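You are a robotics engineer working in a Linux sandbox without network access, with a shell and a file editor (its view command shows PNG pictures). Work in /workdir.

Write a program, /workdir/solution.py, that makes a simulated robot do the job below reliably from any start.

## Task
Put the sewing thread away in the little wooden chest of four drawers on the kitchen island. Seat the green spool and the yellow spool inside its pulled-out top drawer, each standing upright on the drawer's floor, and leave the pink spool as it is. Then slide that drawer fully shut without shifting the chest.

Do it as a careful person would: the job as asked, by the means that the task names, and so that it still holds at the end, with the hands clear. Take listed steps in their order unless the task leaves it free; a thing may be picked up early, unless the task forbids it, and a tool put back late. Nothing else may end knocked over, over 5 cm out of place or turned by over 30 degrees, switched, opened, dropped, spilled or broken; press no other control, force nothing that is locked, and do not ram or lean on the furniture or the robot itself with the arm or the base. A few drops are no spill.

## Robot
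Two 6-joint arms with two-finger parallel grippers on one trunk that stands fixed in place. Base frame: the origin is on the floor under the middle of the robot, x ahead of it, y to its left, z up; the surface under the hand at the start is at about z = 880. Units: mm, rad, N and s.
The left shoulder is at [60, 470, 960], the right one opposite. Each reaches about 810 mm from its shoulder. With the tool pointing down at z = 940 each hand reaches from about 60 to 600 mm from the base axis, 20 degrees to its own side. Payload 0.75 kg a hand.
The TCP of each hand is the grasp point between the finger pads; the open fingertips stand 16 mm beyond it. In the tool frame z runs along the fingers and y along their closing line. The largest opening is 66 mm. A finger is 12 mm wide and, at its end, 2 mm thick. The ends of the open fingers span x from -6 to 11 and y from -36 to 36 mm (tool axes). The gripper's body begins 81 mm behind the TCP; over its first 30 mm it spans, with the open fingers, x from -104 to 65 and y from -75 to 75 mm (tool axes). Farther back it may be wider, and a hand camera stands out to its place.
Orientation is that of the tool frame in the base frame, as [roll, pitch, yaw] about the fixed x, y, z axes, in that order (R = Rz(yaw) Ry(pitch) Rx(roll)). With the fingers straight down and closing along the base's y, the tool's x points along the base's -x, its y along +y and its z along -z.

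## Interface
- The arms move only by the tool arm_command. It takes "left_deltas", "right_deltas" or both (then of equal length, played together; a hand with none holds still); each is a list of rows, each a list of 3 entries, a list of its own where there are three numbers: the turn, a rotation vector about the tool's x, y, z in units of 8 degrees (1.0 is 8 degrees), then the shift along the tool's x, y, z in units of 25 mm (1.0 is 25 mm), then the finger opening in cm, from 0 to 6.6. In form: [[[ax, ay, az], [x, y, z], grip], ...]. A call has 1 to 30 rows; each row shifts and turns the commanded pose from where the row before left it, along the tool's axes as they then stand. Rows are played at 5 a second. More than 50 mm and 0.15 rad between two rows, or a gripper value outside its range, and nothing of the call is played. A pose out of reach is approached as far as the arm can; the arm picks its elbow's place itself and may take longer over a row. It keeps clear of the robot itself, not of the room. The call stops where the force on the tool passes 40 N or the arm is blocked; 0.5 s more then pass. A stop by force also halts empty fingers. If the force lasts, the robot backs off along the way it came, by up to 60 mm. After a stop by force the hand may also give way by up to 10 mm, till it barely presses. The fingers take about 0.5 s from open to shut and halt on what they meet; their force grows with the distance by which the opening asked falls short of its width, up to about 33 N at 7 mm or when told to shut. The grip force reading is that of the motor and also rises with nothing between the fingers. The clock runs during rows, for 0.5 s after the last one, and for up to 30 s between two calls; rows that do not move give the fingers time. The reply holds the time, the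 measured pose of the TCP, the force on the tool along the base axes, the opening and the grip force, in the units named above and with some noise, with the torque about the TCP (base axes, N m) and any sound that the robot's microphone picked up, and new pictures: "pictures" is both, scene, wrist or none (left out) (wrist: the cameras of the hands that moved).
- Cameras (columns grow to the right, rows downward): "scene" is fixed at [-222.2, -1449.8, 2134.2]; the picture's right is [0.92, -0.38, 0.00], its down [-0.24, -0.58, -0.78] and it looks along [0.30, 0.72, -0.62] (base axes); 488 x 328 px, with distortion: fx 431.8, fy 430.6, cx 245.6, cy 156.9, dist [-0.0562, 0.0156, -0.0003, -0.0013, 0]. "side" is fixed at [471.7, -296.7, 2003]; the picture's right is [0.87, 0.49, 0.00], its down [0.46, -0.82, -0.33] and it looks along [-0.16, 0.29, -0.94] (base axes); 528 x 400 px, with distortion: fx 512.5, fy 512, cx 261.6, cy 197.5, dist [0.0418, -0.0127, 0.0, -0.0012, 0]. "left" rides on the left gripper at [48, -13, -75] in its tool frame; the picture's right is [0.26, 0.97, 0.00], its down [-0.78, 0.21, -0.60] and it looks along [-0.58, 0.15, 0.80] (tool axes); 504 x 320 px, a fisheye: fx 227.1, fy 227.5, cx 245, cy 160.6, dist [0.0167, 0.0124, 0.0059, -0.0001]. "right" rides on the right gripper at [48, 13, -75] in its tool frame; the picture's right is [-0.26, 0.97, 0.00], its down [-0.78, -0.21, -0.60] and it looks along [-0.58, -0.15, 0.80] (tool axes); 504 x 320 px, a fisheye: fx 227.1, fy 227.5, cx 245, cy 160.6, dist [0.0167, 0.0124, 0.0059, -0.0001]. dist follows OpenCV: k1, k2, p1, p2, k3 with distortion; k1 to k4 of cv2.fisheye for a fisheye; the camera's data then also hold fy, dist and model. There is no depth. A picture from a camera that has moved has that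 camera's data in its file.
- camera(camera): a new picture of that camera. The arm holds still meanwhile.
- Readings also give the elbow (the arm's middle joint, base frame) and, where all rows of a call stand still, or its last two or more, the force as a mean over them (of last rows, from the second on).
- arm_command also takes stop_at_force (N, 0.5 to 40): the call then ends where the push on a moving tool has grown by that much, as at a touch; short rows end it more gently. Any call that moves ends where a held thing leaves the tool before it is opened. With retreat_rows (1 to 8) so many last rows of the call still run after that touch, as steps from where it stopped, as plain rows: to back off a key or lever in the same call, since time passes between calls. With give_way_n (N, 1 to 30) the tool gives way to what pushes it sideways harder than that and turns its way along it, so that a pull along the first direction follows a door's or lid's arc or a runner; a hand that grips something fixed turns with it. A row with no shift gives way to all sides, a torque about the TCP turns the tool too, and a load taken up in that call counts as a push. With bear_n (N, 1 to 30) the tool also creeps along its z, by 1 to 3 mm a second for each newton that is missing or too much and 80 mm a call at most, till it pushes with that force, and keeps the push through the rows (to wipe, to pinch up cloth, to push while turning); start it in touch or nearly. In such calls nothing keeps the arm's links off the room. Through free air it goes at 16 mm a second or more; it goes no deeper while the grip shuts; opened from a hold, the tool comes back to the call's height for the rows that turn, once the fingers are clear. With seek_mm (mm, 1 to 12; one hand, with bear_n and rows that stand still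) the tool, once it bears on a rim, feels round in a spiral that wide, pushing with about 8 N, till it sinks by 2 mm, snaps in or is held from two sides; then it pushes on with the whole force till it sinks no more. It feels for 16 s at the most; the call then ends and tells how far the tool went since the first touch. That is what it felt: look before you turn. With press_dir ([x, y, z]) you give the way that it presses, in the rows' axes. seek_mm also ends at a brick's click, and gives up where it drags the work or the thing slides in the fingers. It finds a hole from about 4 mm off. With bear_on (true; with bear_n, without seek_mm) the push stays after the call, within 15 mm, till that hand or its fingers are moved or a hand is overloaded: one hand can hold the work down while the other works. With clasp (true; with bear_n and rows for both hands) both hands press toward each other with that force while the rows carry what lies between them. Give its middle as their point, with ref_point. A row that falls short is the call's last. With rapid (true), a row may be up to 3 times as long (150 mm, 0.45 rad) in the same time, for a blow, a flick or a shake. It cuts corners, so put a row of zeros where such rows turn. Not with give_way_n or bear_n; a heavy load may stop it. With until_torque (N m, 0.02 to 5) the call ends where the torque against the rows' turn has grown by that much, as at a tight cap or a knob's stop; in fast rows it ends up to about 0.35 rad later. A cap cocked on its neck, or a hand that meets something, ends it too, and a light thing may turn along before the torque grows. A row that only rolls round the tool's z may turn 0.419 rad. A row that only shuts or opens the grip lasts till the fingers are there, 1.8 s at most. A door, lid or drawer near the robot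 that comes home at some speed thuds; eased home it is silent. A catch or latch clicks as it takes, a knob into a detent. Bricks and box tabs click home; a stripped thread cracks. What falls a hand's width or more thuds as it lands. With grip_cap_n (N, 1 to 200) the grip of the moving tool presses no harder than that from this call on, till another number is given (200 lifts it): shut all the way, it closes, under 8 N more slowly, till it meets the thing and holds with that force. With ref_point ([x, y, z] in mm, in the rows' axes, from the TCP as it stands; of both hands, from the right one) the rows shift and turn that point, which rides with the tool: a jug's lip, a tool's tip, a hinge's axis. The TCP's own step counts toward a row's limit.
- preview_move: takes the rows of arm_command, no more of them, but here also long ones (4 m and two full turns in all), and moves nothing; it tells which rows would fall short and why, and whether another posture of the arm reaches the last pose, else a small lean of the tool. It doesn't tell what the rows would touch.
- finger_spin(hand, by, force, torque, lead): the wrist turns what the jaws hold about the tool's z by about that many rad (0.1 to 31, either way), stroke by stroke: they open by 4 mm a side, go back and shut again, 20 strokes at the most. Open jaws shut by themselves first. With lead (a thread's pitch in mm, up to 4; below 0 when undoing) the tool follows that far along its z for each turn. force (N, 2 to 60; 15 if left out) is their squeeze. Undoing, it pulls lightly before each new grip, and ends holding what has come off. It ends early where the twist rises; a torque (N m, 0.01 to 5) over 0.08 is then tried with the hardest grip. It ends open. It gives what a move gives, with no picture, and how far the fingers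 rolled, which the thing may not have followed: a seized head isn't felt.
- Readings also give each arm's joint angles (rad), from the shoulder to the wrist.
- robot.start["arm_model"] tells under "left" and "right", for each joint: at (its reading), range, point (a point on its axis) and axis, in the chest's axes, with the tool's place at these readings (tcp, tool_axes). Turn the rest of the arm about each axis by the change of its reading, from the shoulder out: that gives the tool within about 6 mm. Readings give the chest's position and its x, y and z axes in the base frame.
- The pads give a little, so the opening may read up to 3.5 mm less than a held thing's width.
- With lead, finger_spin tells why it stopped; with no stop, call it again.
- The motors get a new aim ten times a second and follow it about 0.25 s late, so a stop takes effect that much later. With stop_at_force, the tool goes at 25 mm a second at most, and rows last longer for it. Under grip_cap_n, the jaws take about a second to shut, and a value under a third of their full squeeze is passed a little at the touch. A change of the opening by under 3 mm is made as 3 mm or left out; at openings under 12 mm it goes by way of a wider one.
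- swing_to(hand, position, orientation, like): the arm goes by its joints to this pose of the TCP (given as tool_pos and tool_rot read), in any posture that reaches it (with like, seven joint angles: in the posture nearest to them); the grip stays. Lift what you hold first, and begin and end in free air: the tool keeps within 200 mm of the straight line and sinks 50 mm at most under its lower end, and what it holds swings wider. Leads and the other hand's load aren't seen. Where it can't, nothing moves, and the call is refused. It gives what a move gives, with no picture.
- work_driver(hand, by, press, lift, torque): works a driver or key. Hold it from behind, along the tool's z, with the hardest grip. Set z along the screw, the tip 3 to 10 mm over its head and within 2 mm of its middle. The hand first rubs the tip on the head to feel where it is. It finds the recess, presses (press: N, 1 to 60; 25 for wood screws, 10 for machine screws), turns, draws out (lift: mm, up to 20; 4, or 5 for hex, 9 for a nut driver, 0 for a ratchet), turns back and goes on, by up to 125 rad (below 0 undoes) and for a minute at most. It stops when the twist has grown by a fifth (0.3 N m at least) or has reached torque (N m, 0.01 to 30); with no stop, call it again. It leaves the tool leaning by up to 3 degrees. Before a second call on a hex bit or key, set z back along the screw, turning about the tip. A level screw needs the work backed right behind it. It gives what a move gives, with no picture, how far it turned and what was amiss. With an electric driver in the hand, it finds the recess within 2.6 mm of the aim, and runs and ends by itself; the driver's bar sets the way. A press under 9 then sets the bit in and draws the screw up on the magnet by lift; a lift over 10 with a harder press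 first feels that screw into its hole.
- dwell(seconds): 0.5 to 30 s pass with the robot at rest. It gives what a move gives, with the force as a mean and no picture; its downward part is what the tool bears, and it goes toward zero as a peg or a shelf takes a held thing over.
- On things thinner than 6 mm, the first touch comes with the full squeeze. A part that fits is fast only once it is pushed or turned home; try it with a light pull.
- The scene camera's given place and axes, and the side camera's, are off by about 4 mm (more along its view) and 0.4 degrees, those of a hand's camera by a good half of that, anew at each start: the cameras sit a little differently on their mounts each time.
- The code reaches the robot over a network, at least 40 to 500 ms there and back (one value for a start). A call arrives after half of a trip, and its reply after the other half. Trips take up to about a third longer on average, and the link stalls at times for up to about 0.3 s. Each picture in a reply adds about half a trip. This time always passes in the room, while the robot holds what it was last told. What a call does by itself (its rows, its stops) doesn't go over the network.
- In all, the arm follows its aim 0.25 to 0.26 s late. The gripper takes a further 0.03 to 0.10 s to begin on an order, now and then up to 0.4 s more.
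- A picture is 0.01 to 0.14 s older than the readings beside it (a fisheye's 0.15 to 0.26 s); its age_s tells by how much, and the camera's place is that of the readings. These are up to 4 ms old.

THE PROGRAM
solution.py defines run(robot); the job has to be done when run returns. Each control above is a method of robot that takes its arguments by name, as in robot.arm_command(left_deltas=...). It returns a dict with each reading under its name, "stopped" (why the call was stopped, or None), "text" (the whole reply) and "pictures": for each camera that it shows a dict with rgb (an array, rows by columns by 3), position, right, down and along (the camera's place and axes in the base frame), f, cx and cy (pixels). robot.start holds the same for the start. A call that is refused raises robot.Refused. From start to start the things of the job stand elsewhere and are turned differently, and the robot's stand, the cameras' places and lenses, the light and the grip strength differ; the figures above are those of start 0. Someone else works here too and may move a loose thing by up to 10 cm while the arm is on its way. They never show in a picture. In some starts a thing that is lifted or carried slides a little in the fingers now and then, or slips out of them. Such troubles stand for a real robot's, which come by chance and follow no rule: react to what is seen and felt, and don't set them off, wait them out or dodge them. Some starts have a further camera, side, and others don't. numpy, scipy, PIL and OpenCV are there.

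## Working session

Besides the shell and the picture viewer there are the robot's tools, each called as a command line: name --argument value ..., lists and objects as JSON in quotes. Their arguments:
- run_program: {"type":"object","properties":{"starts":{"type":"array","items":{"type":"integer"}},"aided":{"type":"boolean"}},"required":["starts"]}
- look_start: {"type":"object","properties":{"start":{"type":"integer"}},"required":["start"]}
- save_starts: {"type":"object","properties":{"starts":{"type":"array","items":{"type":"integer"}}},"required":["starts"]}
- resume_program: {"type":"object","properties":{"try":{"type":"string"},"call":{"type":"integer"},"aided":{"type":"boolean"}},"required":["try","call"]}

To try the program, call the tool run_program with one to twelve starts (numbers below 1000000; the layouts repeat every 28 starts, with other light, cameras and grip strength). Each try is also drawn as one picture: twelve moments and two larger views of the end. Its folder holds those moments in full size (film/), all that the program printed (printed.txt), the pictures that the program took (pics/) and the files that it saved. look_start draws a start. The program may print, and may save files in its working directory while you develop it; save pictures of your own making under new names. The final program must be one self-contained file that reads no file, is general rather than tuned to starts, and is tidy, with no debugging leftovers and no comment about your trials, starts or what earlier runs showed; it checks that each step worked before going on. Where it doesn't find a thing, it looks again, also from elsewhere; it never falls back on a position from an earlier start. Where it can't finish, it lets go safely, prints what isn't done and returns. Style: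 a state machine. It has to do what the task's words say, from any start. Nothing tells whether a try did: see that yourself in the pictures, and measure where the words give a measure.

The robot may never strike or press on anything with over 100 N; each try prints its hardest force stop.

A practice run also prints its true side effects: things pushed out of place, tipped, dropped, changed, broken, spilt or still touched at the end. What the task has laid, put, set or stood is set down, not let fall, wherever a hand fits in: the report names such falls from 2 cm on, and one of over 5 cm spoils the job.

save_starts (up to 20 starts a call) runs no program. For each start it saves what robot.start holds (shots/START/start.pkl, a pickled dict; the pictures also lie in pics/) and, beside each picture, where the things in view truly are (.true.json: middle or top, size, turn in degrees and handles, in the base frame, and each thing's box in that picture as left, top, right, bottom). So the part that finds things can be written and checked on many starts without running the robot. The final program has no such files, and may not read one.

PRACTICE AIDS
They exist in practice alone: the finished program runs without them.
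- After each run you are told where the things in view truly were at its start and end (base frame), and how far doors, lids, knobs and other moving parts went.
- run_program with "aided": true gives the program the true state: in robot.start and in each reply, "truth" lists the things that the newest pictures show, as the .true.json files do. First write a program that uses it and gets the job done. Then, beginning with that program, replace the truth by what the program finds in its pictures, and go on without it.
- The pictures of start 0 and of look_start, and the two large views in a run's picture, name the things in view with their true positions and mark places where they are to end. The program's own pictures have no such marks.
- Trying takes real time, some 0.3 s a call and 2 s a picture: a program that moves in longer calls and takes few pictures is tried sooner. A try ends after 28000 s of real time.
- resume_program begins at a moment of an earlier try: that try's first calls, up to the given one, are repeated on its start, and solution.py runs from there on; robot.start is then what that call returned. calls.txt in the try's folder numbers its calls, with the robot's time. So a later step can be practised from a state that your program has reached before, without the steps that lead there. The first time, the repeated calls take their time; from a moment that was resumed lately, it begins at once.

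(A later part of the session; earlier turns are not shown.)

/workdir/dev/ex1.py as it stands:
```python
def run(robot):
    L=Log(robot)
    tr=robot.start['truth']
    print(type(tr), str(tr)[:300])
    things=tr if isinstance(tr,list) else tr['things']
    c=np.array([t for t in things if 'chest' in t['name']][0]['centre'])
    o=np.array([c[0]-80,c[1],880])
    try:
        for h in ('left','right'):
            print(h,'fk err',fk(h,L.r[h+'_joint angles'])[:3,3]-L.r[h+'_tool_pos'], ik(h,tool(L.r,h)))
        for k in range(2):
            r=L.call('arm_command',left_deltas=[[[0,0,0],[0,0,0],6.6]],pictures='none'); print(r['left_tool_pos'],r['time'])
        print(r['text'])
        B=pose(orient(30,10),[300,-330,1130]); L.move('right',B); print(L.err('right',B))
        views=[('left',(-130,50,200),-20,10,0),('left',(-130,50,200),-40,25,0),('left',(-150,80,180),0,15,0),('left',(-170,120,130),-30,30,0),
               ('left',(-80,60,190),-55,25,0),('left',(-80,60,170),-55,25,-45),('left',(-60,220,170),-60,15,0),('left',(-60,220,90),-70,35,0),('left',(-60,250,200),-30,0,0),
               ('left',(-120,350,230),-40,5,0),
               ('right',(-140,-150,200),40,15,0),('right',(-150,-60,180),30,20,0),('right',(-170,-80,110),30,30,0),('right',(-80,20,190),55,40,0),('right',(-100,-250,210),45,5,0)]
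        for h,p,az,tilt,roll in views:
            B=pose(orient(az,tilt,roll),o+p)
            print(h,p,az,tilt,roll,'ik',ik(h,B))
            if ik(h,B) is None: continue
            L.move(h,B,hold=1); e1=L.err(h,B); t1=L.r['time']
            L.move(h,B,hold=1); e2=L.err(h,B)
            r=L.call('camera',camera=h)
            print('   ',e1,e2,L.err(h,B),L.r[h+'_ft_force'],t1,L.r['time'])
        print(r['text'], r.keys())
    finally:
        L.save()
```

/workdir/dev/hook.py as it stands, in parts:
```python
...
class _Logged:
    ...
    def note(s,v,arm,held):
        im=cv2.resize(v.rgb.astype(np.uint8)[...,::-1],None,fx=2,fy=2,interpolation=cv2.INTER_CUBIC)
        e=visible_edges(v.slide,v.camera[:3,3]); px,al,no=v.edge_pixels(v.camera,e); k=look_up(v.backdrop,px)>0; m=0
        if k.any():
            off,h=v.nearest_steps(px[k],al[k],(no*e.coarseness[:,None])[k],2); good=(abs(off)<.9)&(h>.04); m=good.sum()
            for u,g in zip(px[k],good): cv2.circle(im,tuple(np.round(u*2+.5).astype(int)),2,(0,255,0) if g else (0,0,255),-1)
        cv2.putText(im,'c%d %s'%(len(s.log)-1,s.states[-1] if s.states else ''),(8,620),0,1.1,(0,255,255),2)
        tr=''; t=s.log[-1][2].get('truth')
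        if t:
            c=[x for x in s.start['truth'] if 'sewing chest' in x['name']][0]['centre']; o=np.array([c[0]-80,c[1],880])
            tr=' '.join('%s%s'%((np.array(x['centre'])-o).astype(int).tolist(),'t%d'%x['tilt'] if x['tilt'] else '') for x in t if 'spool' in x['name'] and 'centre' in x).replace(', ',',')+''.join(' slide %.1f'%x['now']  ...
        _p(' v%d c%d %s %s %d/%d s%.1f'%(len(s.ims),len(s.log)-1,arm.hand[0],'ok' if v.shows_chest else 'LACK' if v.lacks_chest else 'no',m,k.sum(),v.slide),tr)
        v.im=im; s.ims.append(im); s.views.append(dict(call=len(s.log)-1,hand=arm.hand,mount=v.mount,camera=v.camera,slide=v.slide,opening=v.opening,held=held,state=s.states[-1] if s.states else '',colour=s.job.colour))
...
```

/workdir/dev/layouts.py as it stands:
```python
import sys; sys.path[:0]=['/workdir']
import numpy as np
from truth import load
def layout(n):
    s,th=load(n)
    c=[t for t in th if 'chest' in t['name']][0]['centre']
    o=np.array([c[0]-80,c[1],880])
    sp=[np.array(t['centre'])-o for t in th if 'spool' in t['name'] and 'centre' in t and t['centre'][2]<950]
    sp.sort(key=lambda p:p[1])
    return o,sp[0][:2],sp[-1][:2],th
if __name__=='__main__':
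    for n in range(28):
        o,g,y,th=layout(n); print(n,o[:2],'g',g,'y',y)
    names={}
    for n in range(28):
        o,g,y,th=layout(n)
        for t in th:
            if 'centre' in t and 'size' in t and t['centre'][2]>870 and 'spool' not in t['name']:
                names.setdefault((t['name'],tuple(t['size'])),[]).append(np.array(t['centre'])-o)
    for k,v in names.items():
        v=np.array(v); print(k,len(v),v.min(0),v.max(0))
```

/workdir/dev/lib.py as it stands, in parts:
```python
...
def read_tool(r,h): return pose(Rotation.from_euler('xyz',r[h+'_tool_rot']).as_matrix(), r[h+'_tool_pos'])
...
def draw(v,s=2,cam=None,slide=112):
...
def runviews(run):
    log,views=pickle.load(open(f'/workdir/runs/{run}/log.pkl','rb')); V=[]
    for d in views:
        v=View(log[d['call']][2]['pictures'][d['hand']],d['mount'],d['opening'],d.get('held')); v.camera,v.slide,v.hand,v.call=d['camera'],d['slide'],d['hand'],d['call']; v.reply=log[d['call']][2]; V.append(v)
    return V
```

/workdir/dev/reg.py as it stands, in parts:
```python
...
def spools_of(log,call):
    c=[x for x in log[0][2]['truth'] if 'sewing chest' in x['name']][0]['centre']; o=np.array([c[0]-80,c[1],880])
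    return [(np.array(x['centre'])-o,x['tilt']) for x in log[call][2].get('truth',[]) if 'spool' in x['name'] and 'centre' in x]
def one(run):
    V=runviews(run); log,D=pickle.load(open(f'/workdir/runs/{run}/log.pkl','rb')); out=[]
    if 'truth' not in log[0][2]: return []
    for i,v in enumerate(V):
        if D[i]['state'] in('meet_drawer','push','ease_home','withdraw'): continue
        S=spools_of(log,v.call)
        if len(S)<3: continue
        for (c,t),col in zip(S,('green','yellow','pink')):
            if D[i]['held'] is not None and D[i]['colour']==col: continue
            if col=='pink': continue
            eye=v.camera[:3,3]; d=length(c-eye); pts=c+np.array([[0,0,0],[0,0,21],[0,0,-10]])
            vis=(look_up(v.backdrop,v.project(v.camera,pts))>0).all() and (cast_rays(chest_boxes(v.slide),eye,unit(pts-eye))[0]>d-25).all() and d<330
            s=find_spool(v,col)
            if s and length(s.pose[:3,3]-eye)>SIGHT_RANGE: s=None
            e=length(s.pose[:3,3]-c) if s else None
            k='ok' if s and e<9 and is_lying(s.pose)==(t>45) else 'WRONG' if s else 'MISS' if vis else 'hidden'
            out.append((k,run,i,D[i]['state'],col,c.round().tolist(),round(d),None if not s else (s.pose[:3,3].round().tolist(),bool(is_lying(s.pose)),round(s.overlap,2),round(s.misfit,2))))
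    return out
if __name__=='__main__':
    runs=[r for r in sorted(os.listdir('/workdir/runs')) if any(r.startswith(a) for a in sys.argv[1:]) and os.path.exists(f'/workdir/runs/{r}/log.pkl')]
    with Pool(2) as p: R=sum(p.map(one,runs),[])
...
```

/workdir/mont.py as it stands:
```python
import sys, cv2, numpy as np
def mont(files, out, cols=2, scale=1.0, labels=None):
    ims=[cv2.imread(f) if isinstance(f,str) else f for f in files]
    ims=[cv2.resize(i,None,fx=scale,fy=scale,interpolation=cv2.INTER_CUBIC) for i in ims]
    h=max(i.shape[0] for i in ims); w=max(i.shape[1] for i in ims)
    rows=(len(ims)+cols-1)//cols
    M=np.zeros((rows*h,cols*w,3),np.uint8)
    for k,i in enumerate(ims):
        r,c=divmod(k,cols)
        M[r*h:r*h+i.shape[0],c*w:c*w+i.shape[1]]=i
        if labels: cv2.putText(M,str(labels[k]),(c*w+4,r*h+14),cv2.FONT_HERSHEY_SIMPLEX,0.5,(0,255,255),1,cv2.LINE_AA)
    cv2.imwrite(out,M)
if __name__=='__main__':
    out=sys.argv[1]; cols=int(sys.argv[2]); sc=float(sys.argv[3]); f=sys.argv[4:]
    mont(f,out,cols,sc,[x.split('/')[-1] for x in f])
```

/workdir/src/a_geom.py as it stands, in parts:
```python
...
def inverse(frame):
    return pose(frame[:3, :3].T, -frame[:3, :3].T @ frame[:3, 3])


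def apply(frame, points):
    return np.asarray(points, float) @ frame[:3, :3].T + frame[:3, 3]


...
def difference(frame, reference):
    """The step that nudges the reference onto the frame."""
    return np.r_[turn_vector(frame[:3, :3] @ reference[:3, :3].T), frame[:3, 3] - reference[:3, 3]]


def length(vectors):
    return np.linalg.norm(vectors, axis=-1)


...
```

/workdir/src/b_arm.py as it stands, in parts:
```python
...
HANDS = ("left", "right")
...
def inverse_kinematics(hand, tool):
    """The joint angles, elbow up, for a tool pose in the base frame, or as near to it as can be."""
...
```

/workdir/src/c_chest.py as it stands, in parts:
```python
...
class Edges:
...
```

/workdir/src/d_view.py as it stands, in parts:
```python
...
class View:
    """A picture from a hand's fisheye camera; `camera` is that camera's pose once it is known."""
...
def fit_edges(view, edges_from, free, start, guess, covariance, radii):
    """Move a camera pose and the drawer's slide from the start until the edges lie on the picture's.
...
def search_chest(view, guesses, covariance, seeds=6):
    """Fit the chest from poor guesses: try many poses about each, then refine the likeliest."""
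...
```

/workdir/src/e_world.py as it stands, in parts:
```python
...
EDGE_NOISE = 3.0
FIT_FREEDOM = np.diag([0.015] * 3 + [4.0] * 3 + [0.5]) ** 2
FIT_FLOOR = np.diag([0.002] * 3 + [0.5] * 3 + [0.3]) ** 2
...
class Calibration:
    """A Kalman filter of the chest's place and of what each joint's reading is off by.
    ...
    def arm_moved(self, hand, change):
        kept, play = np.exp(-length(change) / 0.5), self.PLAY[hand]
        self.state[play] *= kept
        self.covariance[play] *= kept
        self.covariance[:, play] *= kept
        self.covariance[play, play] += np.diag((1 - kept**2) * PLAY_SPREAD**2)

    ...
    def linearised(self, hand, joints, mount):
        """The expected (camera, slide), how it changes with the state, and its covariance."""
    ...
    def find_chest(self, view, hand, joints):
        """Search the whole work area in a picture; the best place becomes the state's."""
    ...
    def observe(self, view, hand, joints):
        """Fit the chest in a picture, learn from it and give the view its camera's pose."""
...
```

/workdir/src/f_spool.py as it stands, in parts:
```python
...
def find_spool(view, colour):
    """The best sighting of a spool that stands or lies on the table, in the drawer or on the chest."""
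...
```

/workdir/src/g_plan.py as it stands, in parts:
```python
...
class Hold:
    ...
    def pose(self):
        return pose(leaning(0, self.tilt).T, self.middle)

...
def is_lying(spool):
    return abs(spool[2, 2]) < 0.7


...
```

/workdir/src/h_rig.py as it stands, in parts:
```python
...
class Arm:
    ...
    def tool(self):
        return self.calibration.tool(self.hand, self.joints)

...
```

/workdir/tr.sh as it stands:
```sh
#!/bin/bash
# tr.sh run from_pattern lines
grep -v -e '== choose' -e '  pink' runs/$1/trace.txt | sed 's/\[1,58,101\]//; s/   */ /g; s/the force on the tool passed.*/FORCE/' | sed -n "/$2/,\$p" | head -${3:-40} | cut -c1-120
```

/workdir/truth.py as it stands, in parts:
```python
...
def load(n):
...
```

```bash
cd /workdir/dev && cat > t31.py <<'EOF'
from lib import *
import os
bins=[0.45,0.55,0.62,0.7,0.8,0.9,1.0,1.2,1.5]
print('q3 bins',bins,'span',[round(605.85*np.cos((b-.196)/2)) for b in bins])
for run in sorted(os.listdir('/workdir/runs')):
    if run<'009': continue
    log,D=pickle.load(open(f'/workdir/runs/{run}/log.pkl','rb')); line=run
    for h in HANDS:
        A=np.array([[r[h+'_joint angles'][3],length(np.array(r[h+'_ft_force'])),bool(r['stopped'])] for n,kw,r in log if n=='arm_command' and h+'_deltas' in kw])
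        line+=' | '+h[0]+' '+' '.join('%2d'%A[(A[:,0]>a)&(A[:,0]<=b),1].max(initial=0) for a,b in zip(bins,bins[1:]))+(' stop<=%.2f'%A[A[:,2]>0,0].max() if A[:,2].any() else '')
    print(line)
EOF
python3 t31.py; cat t18.py
```

```text
q3 bins [0.45, 0.55, 0.62, 0.7, 0.8, 0.9, 1.0, 1.2, 1.5] span [601, 596, 592, 587, 578, 569, 558, 531, 482]
009_start11 | l 35 36  0 13 27 32 26 22 | r 29 33 26  0  0  0  0  0
010_start0 | l 35 39  0  0  0 26 26 23 | r  0 31  0  0 31 25 26 15
010_start1 | l 32  0  3 34  0  9 24 22 | r 29  0 25 33  0  0  0  0
010_start2 | l 18  0 36 32 26  0 24 21 | r  0  0  0  0  0  0  0 22
010_start5 | l 31  0 36  0 29 24 22  0 | r 31 36  0  0  0  0  0 14
011_start10 | l 12 10 36 34  0  0 25 23 | r 38  0  0  0  0  0 25 16
011_start3 | l  6  0  0 35 30 31 29 22 | r 40 38  0  0  0  0 25 19 stop<=0.61
011_start4 | l 34 14 38 36  0 13 24 25 | r  0  0 36  0 31  0  0 19
011_start5 | l 25 29 34 27  0 12 25 22 | r 33 36  0  0  0  0  0 13
011_start6 | l 35  0  0 36 31 30 23 24 | r 34  0  0  0  0  0 22 15
011_start7 | l 37 25  0  0  0  0 27 25 stop<=0.52 | r  0  0 35  0 30 31 30 23
011_start8 | l 34 36 29 34 11 28 22 23 | r 38  0  0  0  0  0  0 15
011_start9 | l  0  0  0  0  0  0 23 23 | r 38 40  0  0  0  0  0  0 stop<=0.56
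from lib import *
from layouts import layout
up=lambda x,y,z=DRAWER_FLOOR:pose(np.eye(3),[x,y,z+SPOOL_HALF])
def clutter_gap(o,th,T):
    P=apply(T,hand_points(GRASP_OPENING)[0]); g=99
    for t in th:
        if t['name'] in('noodle bowl','ice dish'):
            c=np.array(t['centre'])-o; R,H=t['size'][0]/2,t['size'][2]; r=length(P[:,:2]-c[:2]); z=P[:,2]
            rad=R*(0.55+0.45*np.sqrt(np.clip(z/H,0,1)))
            g=min(g,np.where(z<H,r-rad,np.hypot(np.maximum(r-R,0),z-H)).min())
    return g
if __name__=='__main__':
  for n in map(int,sys.argv[1:]):
    o,g,y,th=layout(n); C=Calibration(); C.state[:2]=o[:2]; others=[up(1,58)]; line=f'{n:2d}'; t=time.time()
    for sp,rest,last in ((g,[up(*y,0)],False),(y,[],True)):
        p=plan_transfer(C,up(*sp,0),others+rest,last,DETOUR_COST)
        if p is None: line+=' | NONE'; continue
        P=Planner(C,p.hand,others+rest); l=P.drawer_place(p.hold,last) if not p.staging else P.table_place(p.hold,[p.staging])
        body=hand_points(25,p.hold); a,b=p.hold.tool(p.take.heading,p.take.centre),p.hold.tool(l.heading,l.centre)
        path=sum(P.way_out(a,body),[])+sum(P.way_out(b,body),[])
        line+=f' | {p.hand[0]}{"T" if p.staging else "D"} t{p.hold.tilt} h{p.take.heading} r{p.take.room:.0f} c{clutter_gap(o,th,a):.0f} >h{l.heading} {l.centre[0]:.0f},{l.centre[1]:.0f} r{l.room:.0f} s{P.spare_reach(b):.0f} p{P.room(path,body).min():.0f}'
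        others.append(up(*l.centre[:2]))
    print(line,round(time.time()-t),flush=True)
```

```bash
cd /workdir/dev && sed -i 's/^FULL_STRETCH = .*/FULL_STRETCH = 575.0/' ../src/b_arm.py && (python3 t18.py $(seq 0 13) > /tmp/a.txt & python3 t18.py $(seq 14 27) > /tmp/b.txt; wait; cat /tmp/a.txt /tmp/b.txt)
```

```text
 0 | rD t20 h70 r12 c99 >h60 -49,54 r11 s26 p12 | lD t15 h-40 r12 c36 >h0 -85,54 r5 s7 p7 5
 1 | rD t20 h40 r12 c99 >h60 -49,54 r11 s26 p12 | lD t15 h-60 r12 c98 >h0 -85,54 r5 s7 p7 5
 2 | rT t20 h40 r12 c99 >h60 -100,-100 r12 s97 p12 | lD t25 h-70 r12 c99 >h-70 -49,38 r12 s74 p12 4
 3 | rD t25 h30 r12 c99 >h60 -49,58 r11 s2 p12 | lD t0 h-50 r12 c99 >h0 -85,50 r9 s17 p9 3
 4 | rD t20 h40 r12 c99 >h60 -49,54 r11 s26 p12 | lD t15 h-40 r12 c53 >h0 -85,54 r5 s7 p7 4
 5 | lD t30 h-60 r12 c99 >h-80 -49,46 r10 s56 p12 | lD t10 h-40 r10 c89 >h0 -85,50 r8 s11 p8 3
 6 | rD t35 h30 r12 c99 >h80 -49,58 r8 s2 p12 | lD t10 h-90 r9 c99 >h0 -85,50 r9 s11 p9 6
 7 | rD t25 h70 r12 c-1 >h60 -49,58 r11 s41 p12 | lD t20 h-50 r12 c99 >h0 -81,50 r6 s11 p6 5
 8 | rD t35 h30 r12 c99 >h80 -49,58 r8 s2 p12 | lD t20 h-60 r12 c99 >h0 -81,50 r6 s30 p6 5
 9 | rD t25 h50 r12 c99 >h60 -49,58 r11 s2 p12 | lT t45 h-90 r7 c99 >h-60 -80,220 r12 s312 p10 4
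10 | rD t35 h20 r12 c99 >h80 -49,58 r8 s2 p12 | lD t20 h-80 r12 c99 >h0 -81,50 r6 s30 p6 5
11 | rD t25 h30 r12 c99 >h60 -49,58 r11 s2 p12 | lD t0 h-40 r12 c69 >h0 -85,50 r9 s17 p9 4
12 | rD t25 h40 r12 c99 >h60 -49,58 r11 s2 p12 | lD t0 h-30 r12 c66 >h0 -85,50 r9 s17 p9 4
13 | rD t25 h50 r12 c99 >h60 -49,58 r11 s2 p12 | lD t0 h-30 r12 c40 >h0 -85,50 r9 s17 p9 4
14 | rD t20 h20 r12 c99 >h60 -49,54 r11 s26 p12 | lD t15 h-40 r12 c51 >h0 -85,54 r5 s7 p7 4
15 | rT t5 h50 r12 c99 >h60 -100,-100 r12 s70 p12 | lD t15 h-40 r12 c94 >h-70 -53,42 r12 s77 p12 6
16 | rD t20 h20 r12 c99 >h60 -49,54 r11 s26 p12 | lT t45 h-90 r9 c99 >h-60 -80,220 r12 s285 p10 4
17 | rD t20 h30 r12 c99 >h60 -49,54 r11 s26 p12 | lD t15 h-50 r12 c95 >h0 -85,54 r5 s7 p7 4
18 | rD t25 h40 r12 c99 >h60 -49,58 r11 s2 p12 | lD t0 h-40 r12 c81 >h0 -85,50 r9 s17 p9 3
19 | lD t30 h-50 r12 c99 >h-80 -49,46 r10 s120 p12 | lD t0 h-30 r12 c89 >h0 -89,50 r9 s55 p9 4
20 | rD t25 h50 r12 c99 >h60 -49,58 r11 s2 p12 | lD t5 h-80 r12 c99 >h0 -85,50 r9 s26 p9 5
21 | rD t25 h60 r12 c99 >h60 -49,58 r11 s2 p12 | lD t5 h-80 r12 c99 >h0 -85,50 r9 s26 p9 5
22 | rD t35 h50 r12 c99 >h80 -49,58 r8 s2 p12 | lT t30 h-90 r12 c99 >h-30 -80,220 r12 s233 p12 5
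23 | rD t20 h50 r12 c99 >h60 -49,54 r11 s26 p12 | lD t15 h-40 r12 c57 >h0 -85,54 r5 s7 p7 4
24 | rT t10 h30 r12 c99 >h60 -100,-100 r12 s61 p12 | lD t40 h-90 r9 c99 >h-90 -57,38 r9 s101 p12 5
25 | lD t25 h0 r12 c99 >h-70 -49,38 r12 s106 p12 | lD t0 h-30 r12 c53 >h0 -85,50 r10 s53 p10 4
26 | rD t25 h40 r12 c99 >h60 -49,58 r11 s2 p12 | lD t5 h-90 r12 c99 >h0 -85,50 r9 s26 p9 5
27 | rD t25 h30 r12 c99 >h60 -49,58 r11 s2 p12 | lT t35 h-40 r12 c86 >h-30 -30,260 r12 s273 p12 5
```

```bash
cd /workdir && sed -i 's/^FULL_STRETCH = .*/FULL_STRETCH = 580.0/' src/b_arm.py && ./tr.sh 011_start8 '== carry' 34; ./tr.sh 011_start3 '== survey' 22;  grep -h -e plan -e place runs/011_start10/trace.txt runs/011_start4/trace.txt
```

```text
== carry green c19
 move c20 r [ -38. -251. 87.] err [-0.2 -0.1 -3.9] 0.4
 move c21 r [ -38. -251. 206.] err [-0.3 0.5 1.4] 0.1
 move c22 r [-54. 47. 206.] err [ 2.3 -1.3 -0.5] 0.8
 place h 80 [-54. 45.9 101. ] room 10.0 spare 0
== set_down green c22
 v7 c23 r ok 79/128 s111.8 [-48,46,183]t9 [95,165,21] 
 held [-51.3 41. 188.3] t11 in tool [ 9. -0. 15.4] 23 0.96 0.05 op 24.0
== carry green c23
 move c24 r [-53. 41. 207.] err [-0.8 1. -1.9] 0.6
 move c25 r [-53. 41. 207.] err [ 1.1 -0.7 -2.6] 0.3
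 move c26 r [-56. 48. 205.] err [-0.8 1.9 5. ] 0.9
 place h 70 [-56.8 45.9 101. ] room 7.1 spare 1
== set_down green c26
 v8 c27 r ok 90/124 s111.4 [-52,55,187]t10 [95,165,21] 
 held [-56.5 51.3 191.9] t12 in tool [ 9.1 0. 14.9] 23 0.97 0.04 op 24.0
 move c28 r [-56. 48. 168.] err [ 0.5 -0.9 0.6] 0.3
 v9 c29 r ok 130/195 s111.1 [-51,50,146]t4 [95,165,21] 
 held [-55.9 46.6 150.7] t6 in tool [ 9.4 -0. 14.1] 23 0.95 0.05 op 24.0
 move c30 r [-56. 49. 134.] err [-0.5 0.8 1.5] 0.5
 v10 c31 r ok 102/172 s110.5 [-53,50,113]t1 [95,165,21] 
 bore [-55. 47.8 117.6] -> [-0.3 -0.3 -0. ] c0.8
 move c32 r [-56. 49. 123.] err [ 1.3 -0.3 -0.5] 0.3
 v11 c33 r ok 141/187 s110.3 [-53,48,102]t1 [95,165,21] 
 bore [-55. 46.2 105.2] -> [-0.3 -0.3 -0. ] c0.8
 move c34 r [-56. 49. 118.] err [ 1.4 -0.5 4. ] 0.5
 v12 c35 r ok 143/189 s110.2 [-54,48,102]t1 [95,165,21] 
 bore [-55.1 45.7 104.8] -> [-0.3 -0.4 -0. ] c0.8
== release green c35
 move c37 r [-58. 48. 157.] err [0.3 2.4 2.8] 0.7
== verify green c37
 v13 c39 r ok 155/224 s110.0 [-54,48,101] [95,165,21] 
 bore [-58.6 44.3 101. ] -> [3.1 3. 0. ] c1.1
== reach yellow c39
== survey c0
 move c1 r [-190. -340. 250.] err [-1.1 0.4 -4.3] 1.1
 move c2 l [-150. 110. 260.] err [-0.1 -0.9 0.4] 0.1
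 v0 c3 l ok 255/314 s111.7 [100,-220,21] [-112,211,21] 
 yellow [-112.5 210. 21.5] 0.71 0.31
 move c4 l [-130. 290. 210.] err [ 2. 1.4 -2. ] 0.5
 v1 c5 l ok 117/122 s111.8 [100,-220,21] [-112,211,21] 
 yellow [-116.3 211.2 21.4] 0.78 0.23
 move c6 l [-190. 340. 250.] err [-2.4 1.8 0.2] 0.8
 move c7 r [-150. -270. 220.] err [0.1 0.4 1.8] 0.4
 v2 c8 r ok 214/303 s112.1 [100,-220,21] [-112,211,21] 
 green [ 102.9 -220.1 21.5] 0.85 0.16
 move c9 r [-130. -170. 190.] err [-1.9 -1.7 0.4] 0.5
 v3 c10 r ok 303/476 s112.2 [100,-220,21] [-112,211,21] 
== search green c10
 move c11 r [-110. -130. 100.] err [ 1.9 1.5 -0.9] 0.2
 v4 c12 r ok 200/429 s111.5 [100,-220,21] [-112,211,21] 
 green [ 102.5 -220.2 21.4] 0.90 0.10
== reach green c12
 move c13 r [ 103. -220. 86.] err [-2. 1.2 -1.1] 0.7
 v5 c14 r no 0/24 s111.5 [100,-220,21] [-112,211,21] 
 green [ 100. -221. 21.5] 1.08 -0.06
   plan right tilt 25 h20 room 12.0 None worth 10.1
   place h 80 [-53.6  49.9 101. ] room 9.8 spare 0
   plan left tilt 25 h-70 room 12.0 (-30, 260) worth 4.2
   place h -30 [-30.  260.   21.5] room 12.0 spare 205
   plan left tilt 0 h-30 room 12.0 None worth 7.1
   place h 0 [-89.2  49.9 101. ] room 8.7 spare 12
   plan right tilt 15 h40 room 12.0 None worth 10.8
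   plan right tilt 15 h40 room 12.0 None worth 10.8
   plan right tilt 20 h80 room 12.0 None worth 9.5
   place h 80 [-52.5  65.9 101. ] room 10.7 spare 39
   plan left tilt 5 h-50 room 12.0 None worth 7.9
   place h 0 [-85.3  49.9 101. ] room 8.6 spare 13
```

```bash
cd /workdir/dev && python3 - <<'EOF'
from lib import *
V=runviews('011_start8'); ims=[]
for i in (9,12):
    v=V[i]; v.rgb=np.clip((v.rgb/255)**.7*255,0,255); im=draw(v,3,slide=v.slide); ims.append(im[:,330:1130])
cv2.imwrite('../v/m.png',np.hstack(ims))
EOF
```

```text
(no output)
```

View /workdir/v/m.png

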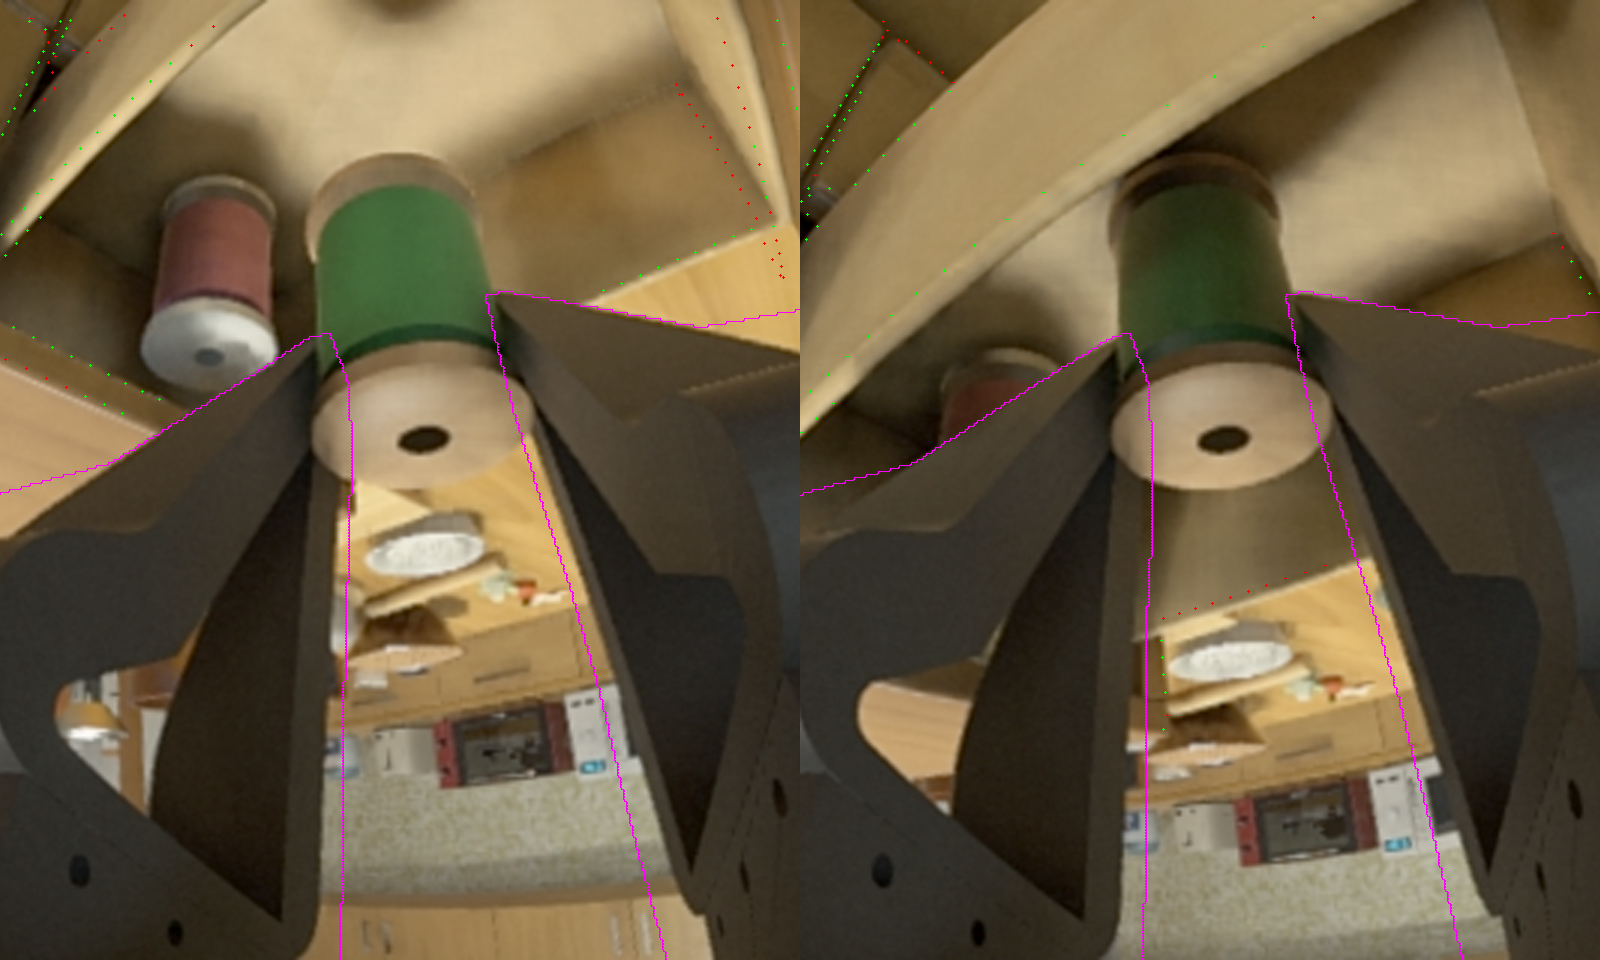

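```bash
cd /workdir/dev && cat > calib_eval.py <<'EOF'
# replays recorded pictures through the filter; scores it by the true places of the spools
import lib,os,sys
from lib import *
from multiprocessing import Pool
from reg import spools_of
cv2.setNumThreads(1)
def marks(run):
    f=f'/workdir/v/marks_{run}.pkl'
    if os.path.exists(f): return pickle.load(open(f,'rb'))
    V=runviews(run); log,D=pickle.load(open(f'/workdir/runs/{run}/log.pkl','rb')); M={}
    for i,v in enumerate(V):
        S=spools_of(log,v.call); M[i]=[]
        if len(S)<3 or D[i]['state'] in('meet_drawer','push','ease_home','withdraw'): continue
        for (c,t),col in zip(S,('green','yellow','pink')):
            if D[i]['held'] is not None and D[i]['colour']==col:
                if D[i]['state']=='set_down' and c[2]<175: M[i].append(('held',apply(inverse(v.mount),D[i]['held'][:3,3]),c))
            elif D[i]['state'] in('reach','grasp','survey','verify','inspect'):
                s=find_spool(v,col)
                if s and not is_lying(s.pose) and length(s.pose[:3,3]-c)<20 and (D[i]['state'] not in('reach','grasp') or col==D[i]['colour']):
                    M[i].append((D[i]['state'],apply(inverse(v.camera),s.pose[:3,3]),c+[0,0,.5*(c[2]<50)]))
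    pickle.dump(M,open(f,'wb')); return M
def one(a):
    run,code=a; exec(code,lib.__dict__)
    log,D=pickle.load(open(f'/workdir/runs/{run}/log.pkl','rb')); M=marks(run); C=lib.Calibration(); out=[]
    q={h:inverse_kinematics(h,read_tool(log[0][2],h)) for h in HANDS}; at={d['call']:i for i,d in enumerate(D)}; n_set=0
    for k,(n,kw,r) in enumerate(log):
        if n=='arm_command':
            h='left' if 'left_deltas' in kw else 'right'; j=inverse_kinematics(h,read_tool(r,h)); C.arm_moved(h,j-q[h]); q[h]=j
        if k in at:
            i=at[k]; d=D[i]; h=d['hand']
            if d['state']=='meet_drawer': break
            n_set=n_set+1 if d['state']=='set_down' else 0
            if n_set>7: continue
            v=lib.View(r['pictures'][h],d['mount'],d['opening'],d['held']); C.observe(v,h,q[h])
            for kind,p,c in M[i]:
                e=apply(v.camera,p); o=v.camera[:3,3]
                if kind!='held': e=o+(e-o)*(c[2]-o[2])/(e[2]-o[2])
                out.append((kind,run,i,e-c,C.slide))
    return out
def evaluate(code,prefixes,worst=0):
    runs=[r for r in sorted(os.listdir('/workdir/runs')) if any(r.startswith(a) for a in prefixes) and r!='010_start5' and os.path.exists(f'/workdir/runs/{r}/log.pkl')]
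    t=time.time()
    with Pool(2) as p: R=sum(p.map(one,[(r,code) for r in runs],1),[])
    line=''
    for kind in('held','verify','grasp','reach','survey'):
        E=np.array([r[3] for r in R if r[0]==kind]); L=length(E)
        line+=' %s %.2f/%.1f/%.1f'%(kind[:4],np.sqrt((L**2).mean()),np.percentile(L,90),L.max())+(' bias %s sd %s'%(E.mean(0).round(1),E.std(0).round(1)) if kind=='held' else '')
    print(line,'slide %.1f'%np.std([r[4] for r in R]),'%ds'%(time.time()-t),'|',code[:90].replace('\n',';'),flush=True)
    for r in sorted([r for r in R if r[0]!='survey'],key=lambda r:-length(r[3]))[:worst]: print('   ',r[:3],r[3])
    return R
if __name__=='__main__':
    for code in sys.argv[2:]: evaluate(open(code).read() if os.path.exists(code) else code,sys.argv[1].split(','),int(os.environ.get('W',0)))
EOF
export OMP_NUM_THREADS=1 OPENBLAS_NUM_THREADS=1; W=10 python3 calib_eval.py 010,011 'pass' && python3 calib_eval.py 010,011 'EDGE_NOISE=1.5' 'EDGE_NOISE=6' 'PLAY_SPREAD=PLAY_SPREAD*2' 'PLAY_SPREAD=PLAY_SPREAD*.5' 'FIT_FREEDOM=FIT_FREEDOM*.25'
```

```text
 held 2.43/3.8/7.0 bias [ 0.2 -0.4  1.5] sd [1.2 1.  1.1] veri 2.17/3.1/5.8 gras 2.78/4.3/6.1 reac 5.49/7.8/18.2 surv 3.07/4.3/9.4 slide 1.0 97s | pass
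    ('reach', '011_start4', 4) [-14.45 -11.     0.  ]
    ('reach', '010_start2', 4) [  8.96 -10.68   0.  ]
    ('reach', '011_start6', 4) [ 0.47 -9.39  0.  ]
    ('reach', '011_start6', 5) [ 1.99 -7.58  0.  ]
    ('held', '011_start8', 9) [-4.75 -2.81  4.22]
    ('reach', '010_start2', 16) [6.59 0.63 0.  ]
    ('reach', '011_start4', 16) [ 6.47 -0.44  0.  ]
    ('grasp', '010_start0', 15) [ 5.73 -2.17  0.  ]
    ('verify', '010_start2', 26) [4.78 3.24 0.  ]
    ('held', '011_start6', 11) [-0.12 -1.76  5.29]
 held 2.51/3.5/7.6 bias [ 0.2 -0.3  1.5] sd [1.2 1.  1.2] veri 2.17/3.3/5.9 gras 3.13/5.6/7.1 reac 5.38/7.1/18.8 surv 2.74/3.8/10.2 slide 1.0 81s | EDGE_NOISE=1.5
 held 2.40/3.6/6.9 bias [ 0.2 -0.4  1.4] sd [1.2 1.  1. ] veri 2.13/3.3/5.9 gras 3.30/5.4/6.9 reac 5.50/8.8/17.7 surv 2.92/4.3/7.9 slide 1.1 73s | EDGE_NOISE=6
 held 4.13/6.2/13.9 bias [-0.2 -0.1  1.6] sd [2.5 1.6 2.4] veri 3.29/5.2/9.5 gras 46.44/15.5/212.6 reac 58.44/19.3/254.5 surv 4.18/5.9/18.0 slide 1.9 120s | PLAY_SPREAD=PLAY_SPREAD*2
 held 2.22/3.1/4.8 bias [ 0.4 -0.3  1.3] sd [1.1 1.  0.9] veri 2.29/3.3/6.2 gras 4.08/6.8/10.7 reac 6.25/14.2/17.0 surv 2.98/4.3/8.9 slide 1.0 71s | PLAY_SPREAD=PLAY_SPREAD*.5
 held 2.12/2.7/5.6 bias [ 0.4 -0.5  1.3] sd [0.8 0.9 0.9] veri 2.16/3.4/5.8 gras 3.06/4.6/7.7 reac 5.55/8.0/18.1 surv 3.08/4.6/9.4 slide 0.8 82s | FIT_FREEDOM=FIT_FREEDOM*.25
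```

```bash
cd /workdir && python3 mont.py v/m.png 2 0.7 runs/011_start4/fit04.jpg runs/011_start4/fit05.jpg runs/011_start6/fit04.jpg runs/011_start4/fit16.jpg;  ./tr.sh 011_start4 'v2 c8' 19;  ./tr.sh 011_start6 'v2 c8' 18
```

```text
(no output)
```

View /workdir/v/m.png

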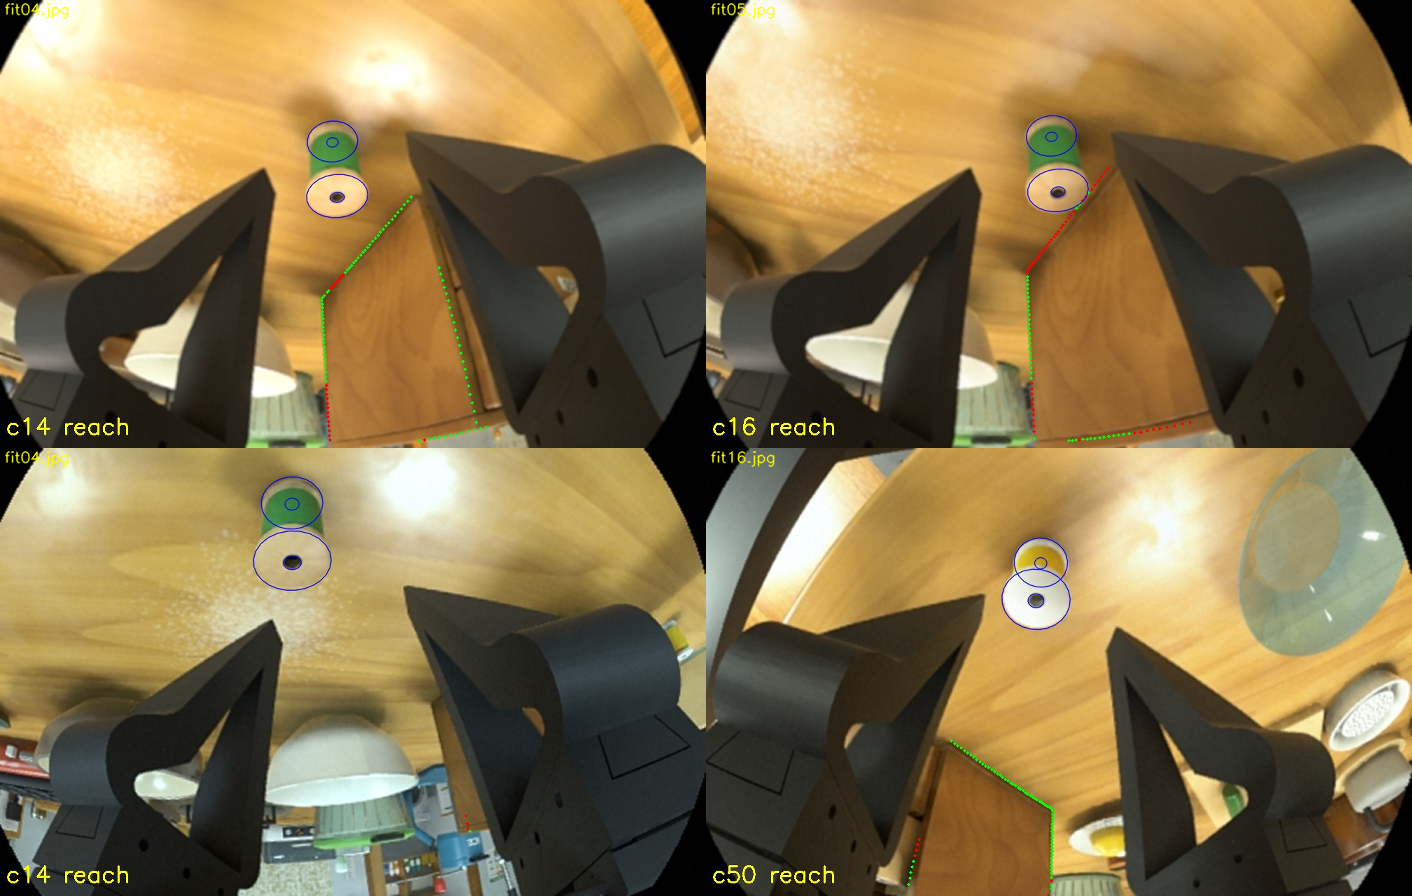

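```bash
cd /workdir/dev && cat > var1.py <<'EOF'
K_PRIOR=3.0; FREE=FIT_FREEDOM*.25; GATE=0; INFL=3; RADII=(8,6,4,3,2,2); STIFF=1.0
def observe(self, view, hand, joints):
    first = None if self.chest_found else self.find_chest(view, hand, joints)
    guess, slopes, covariance = self.linearised(hand, joints, view.mount)
    start, loose = (first.camera, first.slide) if first else guess, covariance + FREE
    def chi(fit):
        s=np.r_[difference(fit.camera, guess[0]), fit.slide - guess[1]]
        return s@np.linalg.solve(loose,s)
    def worth(fit): return fit.merit-K_PRIOR*chi(fit)
    fits=[fit_edges(view, visible_edges, view.backdrop, start, guess, loose/STIFF, RADII)]
    fit=fits[0]
    if fit.expected and fit.matched < 0.7 * fit.expected or np.trace(covariance[:3, :3]) > 0.03**2:
        fits.append(search_chest(view, [guess], loose/STIFF if SS else loose, 4))
    fit=max(fits,key=worth)
    view.shows_chest = fit.sound and worth(fit)>GATE and (self.chest_found or fit.matched > max(150, 0.6 * fit.expected))
    view.lacks_chest = fit.expected > 150 and fit.matched < 0.35 * fit.expected
    if view.shows_chest:
        surprise = np.r_[difference(fit.camera, guess[0]), fit.slide - guess[1]]
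        noise = np.linalg.inv(fit.information / EDGE_NOISE**2 + 1e-6 * np.linalg.inv(loose)) + FIT_FLOOR
        self.covariance *= np.clip(surprise @ np.linalg.solve(covariance + noise, surprise) / 12, 1, INFL)
        gain = self.covariance @ slopes.T @ np.linalg.inv(slopes @ self.covariance @ slopes.T + noise)
        self.state = self.state + gain @ surprise
        self.covariance = self.covariance - gain @ slopes @ self.covariance
        self.chest_found = True
    view.camera, view.slide = self.tool(hand, joints) @ view.mount, self.slide
SS=False
Calibration.observe=observe
EOF
export OMP_NUM_THREADS=1 OPENBLAS_NUM_THREADS=1; V='exec(open("var1.py").read());'; python3 calib_eval.py 010,011 "$V" "$V GATE=-20" "$V STIFF=4;GATE=-20" "$V STIFF=4;SS=1;GATE=-20" "$V INFL=1;GATE=-20" "$V INFL=1;GATE=-20;FREE=FREE*.25" | sed 's/exec(open("var1.py").read());//'
```

```text
 held 2.43/3.4/7.5 bias [ 0.3 -0.5  1.4] sd [1.2 1.  1.1] veri 2.22/3.3/5.7 gras 3.17/4.9/8.1 reac 5.57/8.4/18.1 surv 3.07/4.6/9.4 slide 1.0 78s | 
 held 2.43/3.4/7.5 bias [ 0.3 -0.5  1.4] sd [1.2 1.  1.1] veri 2.22/3.3/5.7 gras 3.17/4.9/8.1 reac 5.57/8.4/18.1 surv 3.07/4.6/9.4 slide 1.0 79s |  GATE=-20
 held 2.38/3.2/6.0 bias [ 0.2 -0.4  1.5] sd [1.1 0.9 1. ] veri 2.12/3.4/5.4 gras 3.26/5.0/9.3 reac 5.44/9.6/18.3 surv 2.90/4.4/8.7 slide 0.9 88s |  STIFF=4;GATE=-20
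 held 2.33/3.1/6.0 bias [ 0.2 -0.4  1.5] sd [1.1 0.9 1. ] veri 2.15/3.6/5.6 gras 3.25/5.0/8.1 reac 5.55/8.6/18.4 surv 3.07/4.5/9.0 slide 0.9 92s |  STIFF=4;SS=1;GATE=-20
 held 2.43/3.4/7.5 bias [ 0.3 -0.5  1.4] sd [1.2 1.  1.1] veri 2.22/3.3/5.7 gras 3.17/4.9/8.1 reac 5.57/8.4/18.1 surv 3.07/4.6/9.4 slide 1.0 90s |  INFL=1;GATE=-20
 held 2.09/2.7/5.6 bias [ 0.4 -0.5  1.3] sd [0.8 0.9 0.9] veri 2.16/3.5/5.7 gras 3.08/4.6/8.1 reac 5.47/8.4/18.1 surv 3.06/4.6/9.3 slide 0.8 83s |  INFL=1;GATE=-20;FREE=FREE*.25
```

```bash
cd /workdir && ./tr.sh 011_start4 ' v2 ' 19;  ./tr.sh 011_start6 ' v2 ' 18
```

```text
 v2 c10 r ok 186/269 s111.6 [-50,-197,21] [-81,260,21] 
 green [ -50.2 -196.9 21.5] 1.04 -0.03
 move c11 r [-130. -170. 190.] err [ 0.3 0.5 -0.3] 0.3
 v3 c12 r ok 330/489 s111.7 [-50,-197,21] [-81,260,21] 
 green [ -48.5 -196.3 21.5] 1.04 -0.03
== reach green c12
 move c13 r [ -48. -195. 86.] err [-0. -1. -0.6] 0.7
 v4 c14 r ok 84/107 s111.5 [0,-162,22] [-81,260,21] 
 green [ -13.7 -172.6 21.5] 1.15 -0.15
 plan right tilt 15 h40 room 12.0 None worth 10.8
== reach green c14
 move c15 r [ -13. -172. 86.] err [ 1. -0.1 0. ] 0.5
 v5 c16 r ok 41/92 s111.5 [18,-149,21] [-81,260,21] 
 green [ 23. -148.4 21.5] 1.17 -0.15
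 plan right tilt 15 h40 room 12.0 None worth 10.8
== reach green c16
 move c17 r [ 23. -148. 86.] err [0.2 2.8 0.2] 0.4
 v6 c18 r ok 31/55 s111.5 [18,-149,21] [-81,260,21] 
 green [ 18.9 -151.4 21.6] 1.15 -0.12
 v2 c10 r ok 196/244 s112.2 [-37,-293,21] [-44,143,21] 
 green [ -38.6 -294. 21.5] 1.15 -0.13
 move c11 r [-130. -170. 190.] err [ 0.2 -1.2 -1.3] 0.4
 v3 c12 r ok 332/455 s112.5 [-37,-293,21] [-44,143,21] 
 green [ -35.5 -291.8 21.5] 1.16 -0.14
 yellow [-187. -125.1 14. ] LYING [0. 1.] 0.56 0.55
== reach green c12
 move c13 r [ -36. -292. 86.] err [-2.8 3.3 -3.5] 0.9
 v4 c14 r no 2/5 s112.5 [-37,-293,21] [-44,143,21] 
 green [ -36.5 -302.4 21.5] 1.18 -0.17
 plan right tilt 25 h30 room 12.0 None worth 8.3
== reach green c14
 move c15 r [ -37. -302. 86.] err [ 0.7 0.6 -0.3] 0.6
 v5 c16 r no 0/0 s112.5 [-37,-293,21] [-44,143,21] 
 green [ -35.1 -300.6 21.6] 1.17 -0.15
 plan right tilt 25 h30 room 12.0 None worth 8.3
== grasp green c16
 move c17 r [ -35. -301. 56.] err [-0.1 0.9 2.8] 0.3
```

```bash
cd /workdir/dev && cat >> var1.py <<'EOF'
FREE=np.diag([0.004]*3+[1.0]*3+[.5])**2; GATE=-20; INFL=1
_ve=visible_edges
def no_table_edges(slide,eye,spacing=4.0):
    e=_ve(slide,eye,spacing); k=(e.points[:,2]>8)|(e.tangents[:,2]>.5)
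    return Edges(e.points[k],e.tangents[k],e.to_bright[k],e.slides[k],e.coarseness[k])
EOF
export OMP_NUM_THREADS=1 OPENBLAS_NUM_THREADS=1; V='exec(open("var1.py").read());'; W=3 python3 calib_eval.py 010,011 "$V PLAY_SPREAD=PLAY_SPREAD*2" "$V STIFF=3;SS=1" "$V STIFF=3;SS=1;RADII=(6,4,3,2,2);INFL=2" "$V visible_edges=no_table_edges" "$V NEAR=140"  "$V NEAR=300" | sed 's/exec(open("var1.py").read());//'
```

```text
 held 3.41/5.9/12.8 bias [ 0.5 -0.2  1.5] sd [2.4 1.1 1.5] veri 3.45/5.3/9.7 gras 41.78/7.0/199.5 reac 55.15/19.3/236.6 surv 4.17/5.9/18.0 slide 1.9 131s |  PLAY_SPREAD=PLAY_SPREAD*2
    ('reach', '011_start9', 32) [-22.14 235.55   0.  ]
    ('grasp', '011_start9', 34) [ 35.18 196.4    0.  ]
    ('reach', '011_start9', 33) [ -6.75 191.27   0.  ]
 held 2.29/3.1/5.6 bias [ 0.2 -0.4  1.4] sd [1.1 1.  0.9] veri 2.13/3.6/5.3 gras 3.26/4.9/8.6 reac 5.56/9.1/18.4 surv 3.04/4.4/8.9 slide 0.9 88s |  STIFF=3;SS=1
    ('reach', '011_start4', 4) [-14.66 -11.07   0.  ]
    ('reach', '010_start2', 4) [  9.47 -10.68   0.  ]
    ('reach', '011_start6', 4) [  0.44 -10.07   0.  ]
 held 2.30/3.1/5.6 bias [ 0.2 -0.4  1.4] sd [1.1 1.  0.9] veri 2.11/3.6/5.3 gras 3.29/5.0/8.6 reac 5.57/9.1/18.4 surv 2.94/4.2/8.9 slide 0.9 88s |  STIFF=3;SS=1;RADII=(6,4,3,2,2);INFL=2
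    ('reach', '011_start4', 4) [-14.66 -11.07   0.  ]
    ('reach', '010_start2', 4) [  9.47 -10.68   0.  ]
    ('reach', '011_start6', 4) [  0.44 -10.07   0.  ]multiprocessing.pool.RemoteTraceback: 
"""
Traceback (most recent call last):
  File "/workdir/dev/calib_eval.py", line 34, in one
    v=lib.View(r['pictures'][h],d['mount'],d['opening'],d['held']); C.observe(v,h,q[h])
                                                                    ~~~~~~~~~^^^^^^^^^^
  File "<string>", line 3, in observe
  File "/workdir/src/e_world.py", line 78, in find_chest
    fit = search_chest(view, [(inverse(place) @ lens, self.slide) for place in places], covariance, 10)
  File "/workdir/src/d_view.py", line 163, in search_chest
    found = [(*best, guess) for guess in guesses for best in likeliest(guess, 1.0, max(600, 5000 // len(guesses)))]
                                                             ~~~~~~~~~^^^^^^^^^^^^^^^^^^^^^^^^^^^^^^^^^^^^^^^^^^^^
  File "/workdir/src/d_view.py", line 152, in likeliest
    edges = visible_edges(slide, camera[:3, 3], 8.0)
  File "<string>", line 31, in no_table_edges
  File "<string>", line 31, in no_table_edges
  File "<string>", line 31, in no_table_edges
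  [Previous line repeated 977 more times]
RecursionError: maximum recursion depth exceeded
"""

The above exception was the direct cause of the following exception:

Traceback (most recent call last):
  File "/workdir/dev/calib_eval.py", line 52, in <module>
    for code in sys.argv[2:]: evaluate(open(code).read() if os.path.exists(code) else code,sys.argv[1].split(','),int(os.environ.get('W',0)))
                              ~~~~~~~~^^^^^^^^^^^^^^^^^^^^^^^^^^^^^^^^^^^^^^^^^^^^^^^^^^^^^^^^^^^^^^^^^^^^^^^^^^^^^^^^^^^^^^^^^^^^^^^^^^^^^^^
  File "/workdir/dev/calib_eval.py", line 43, in evaluate
    with Pool(2) as p: R=sum(p.map(one,[(r,code) for r in runs],1),[])
                             ~~~~~^^^^^^^^^^^^^^^^^^^^^^^^^^^^^^^^
RecursionError: maximum recursion depth exceeded
```

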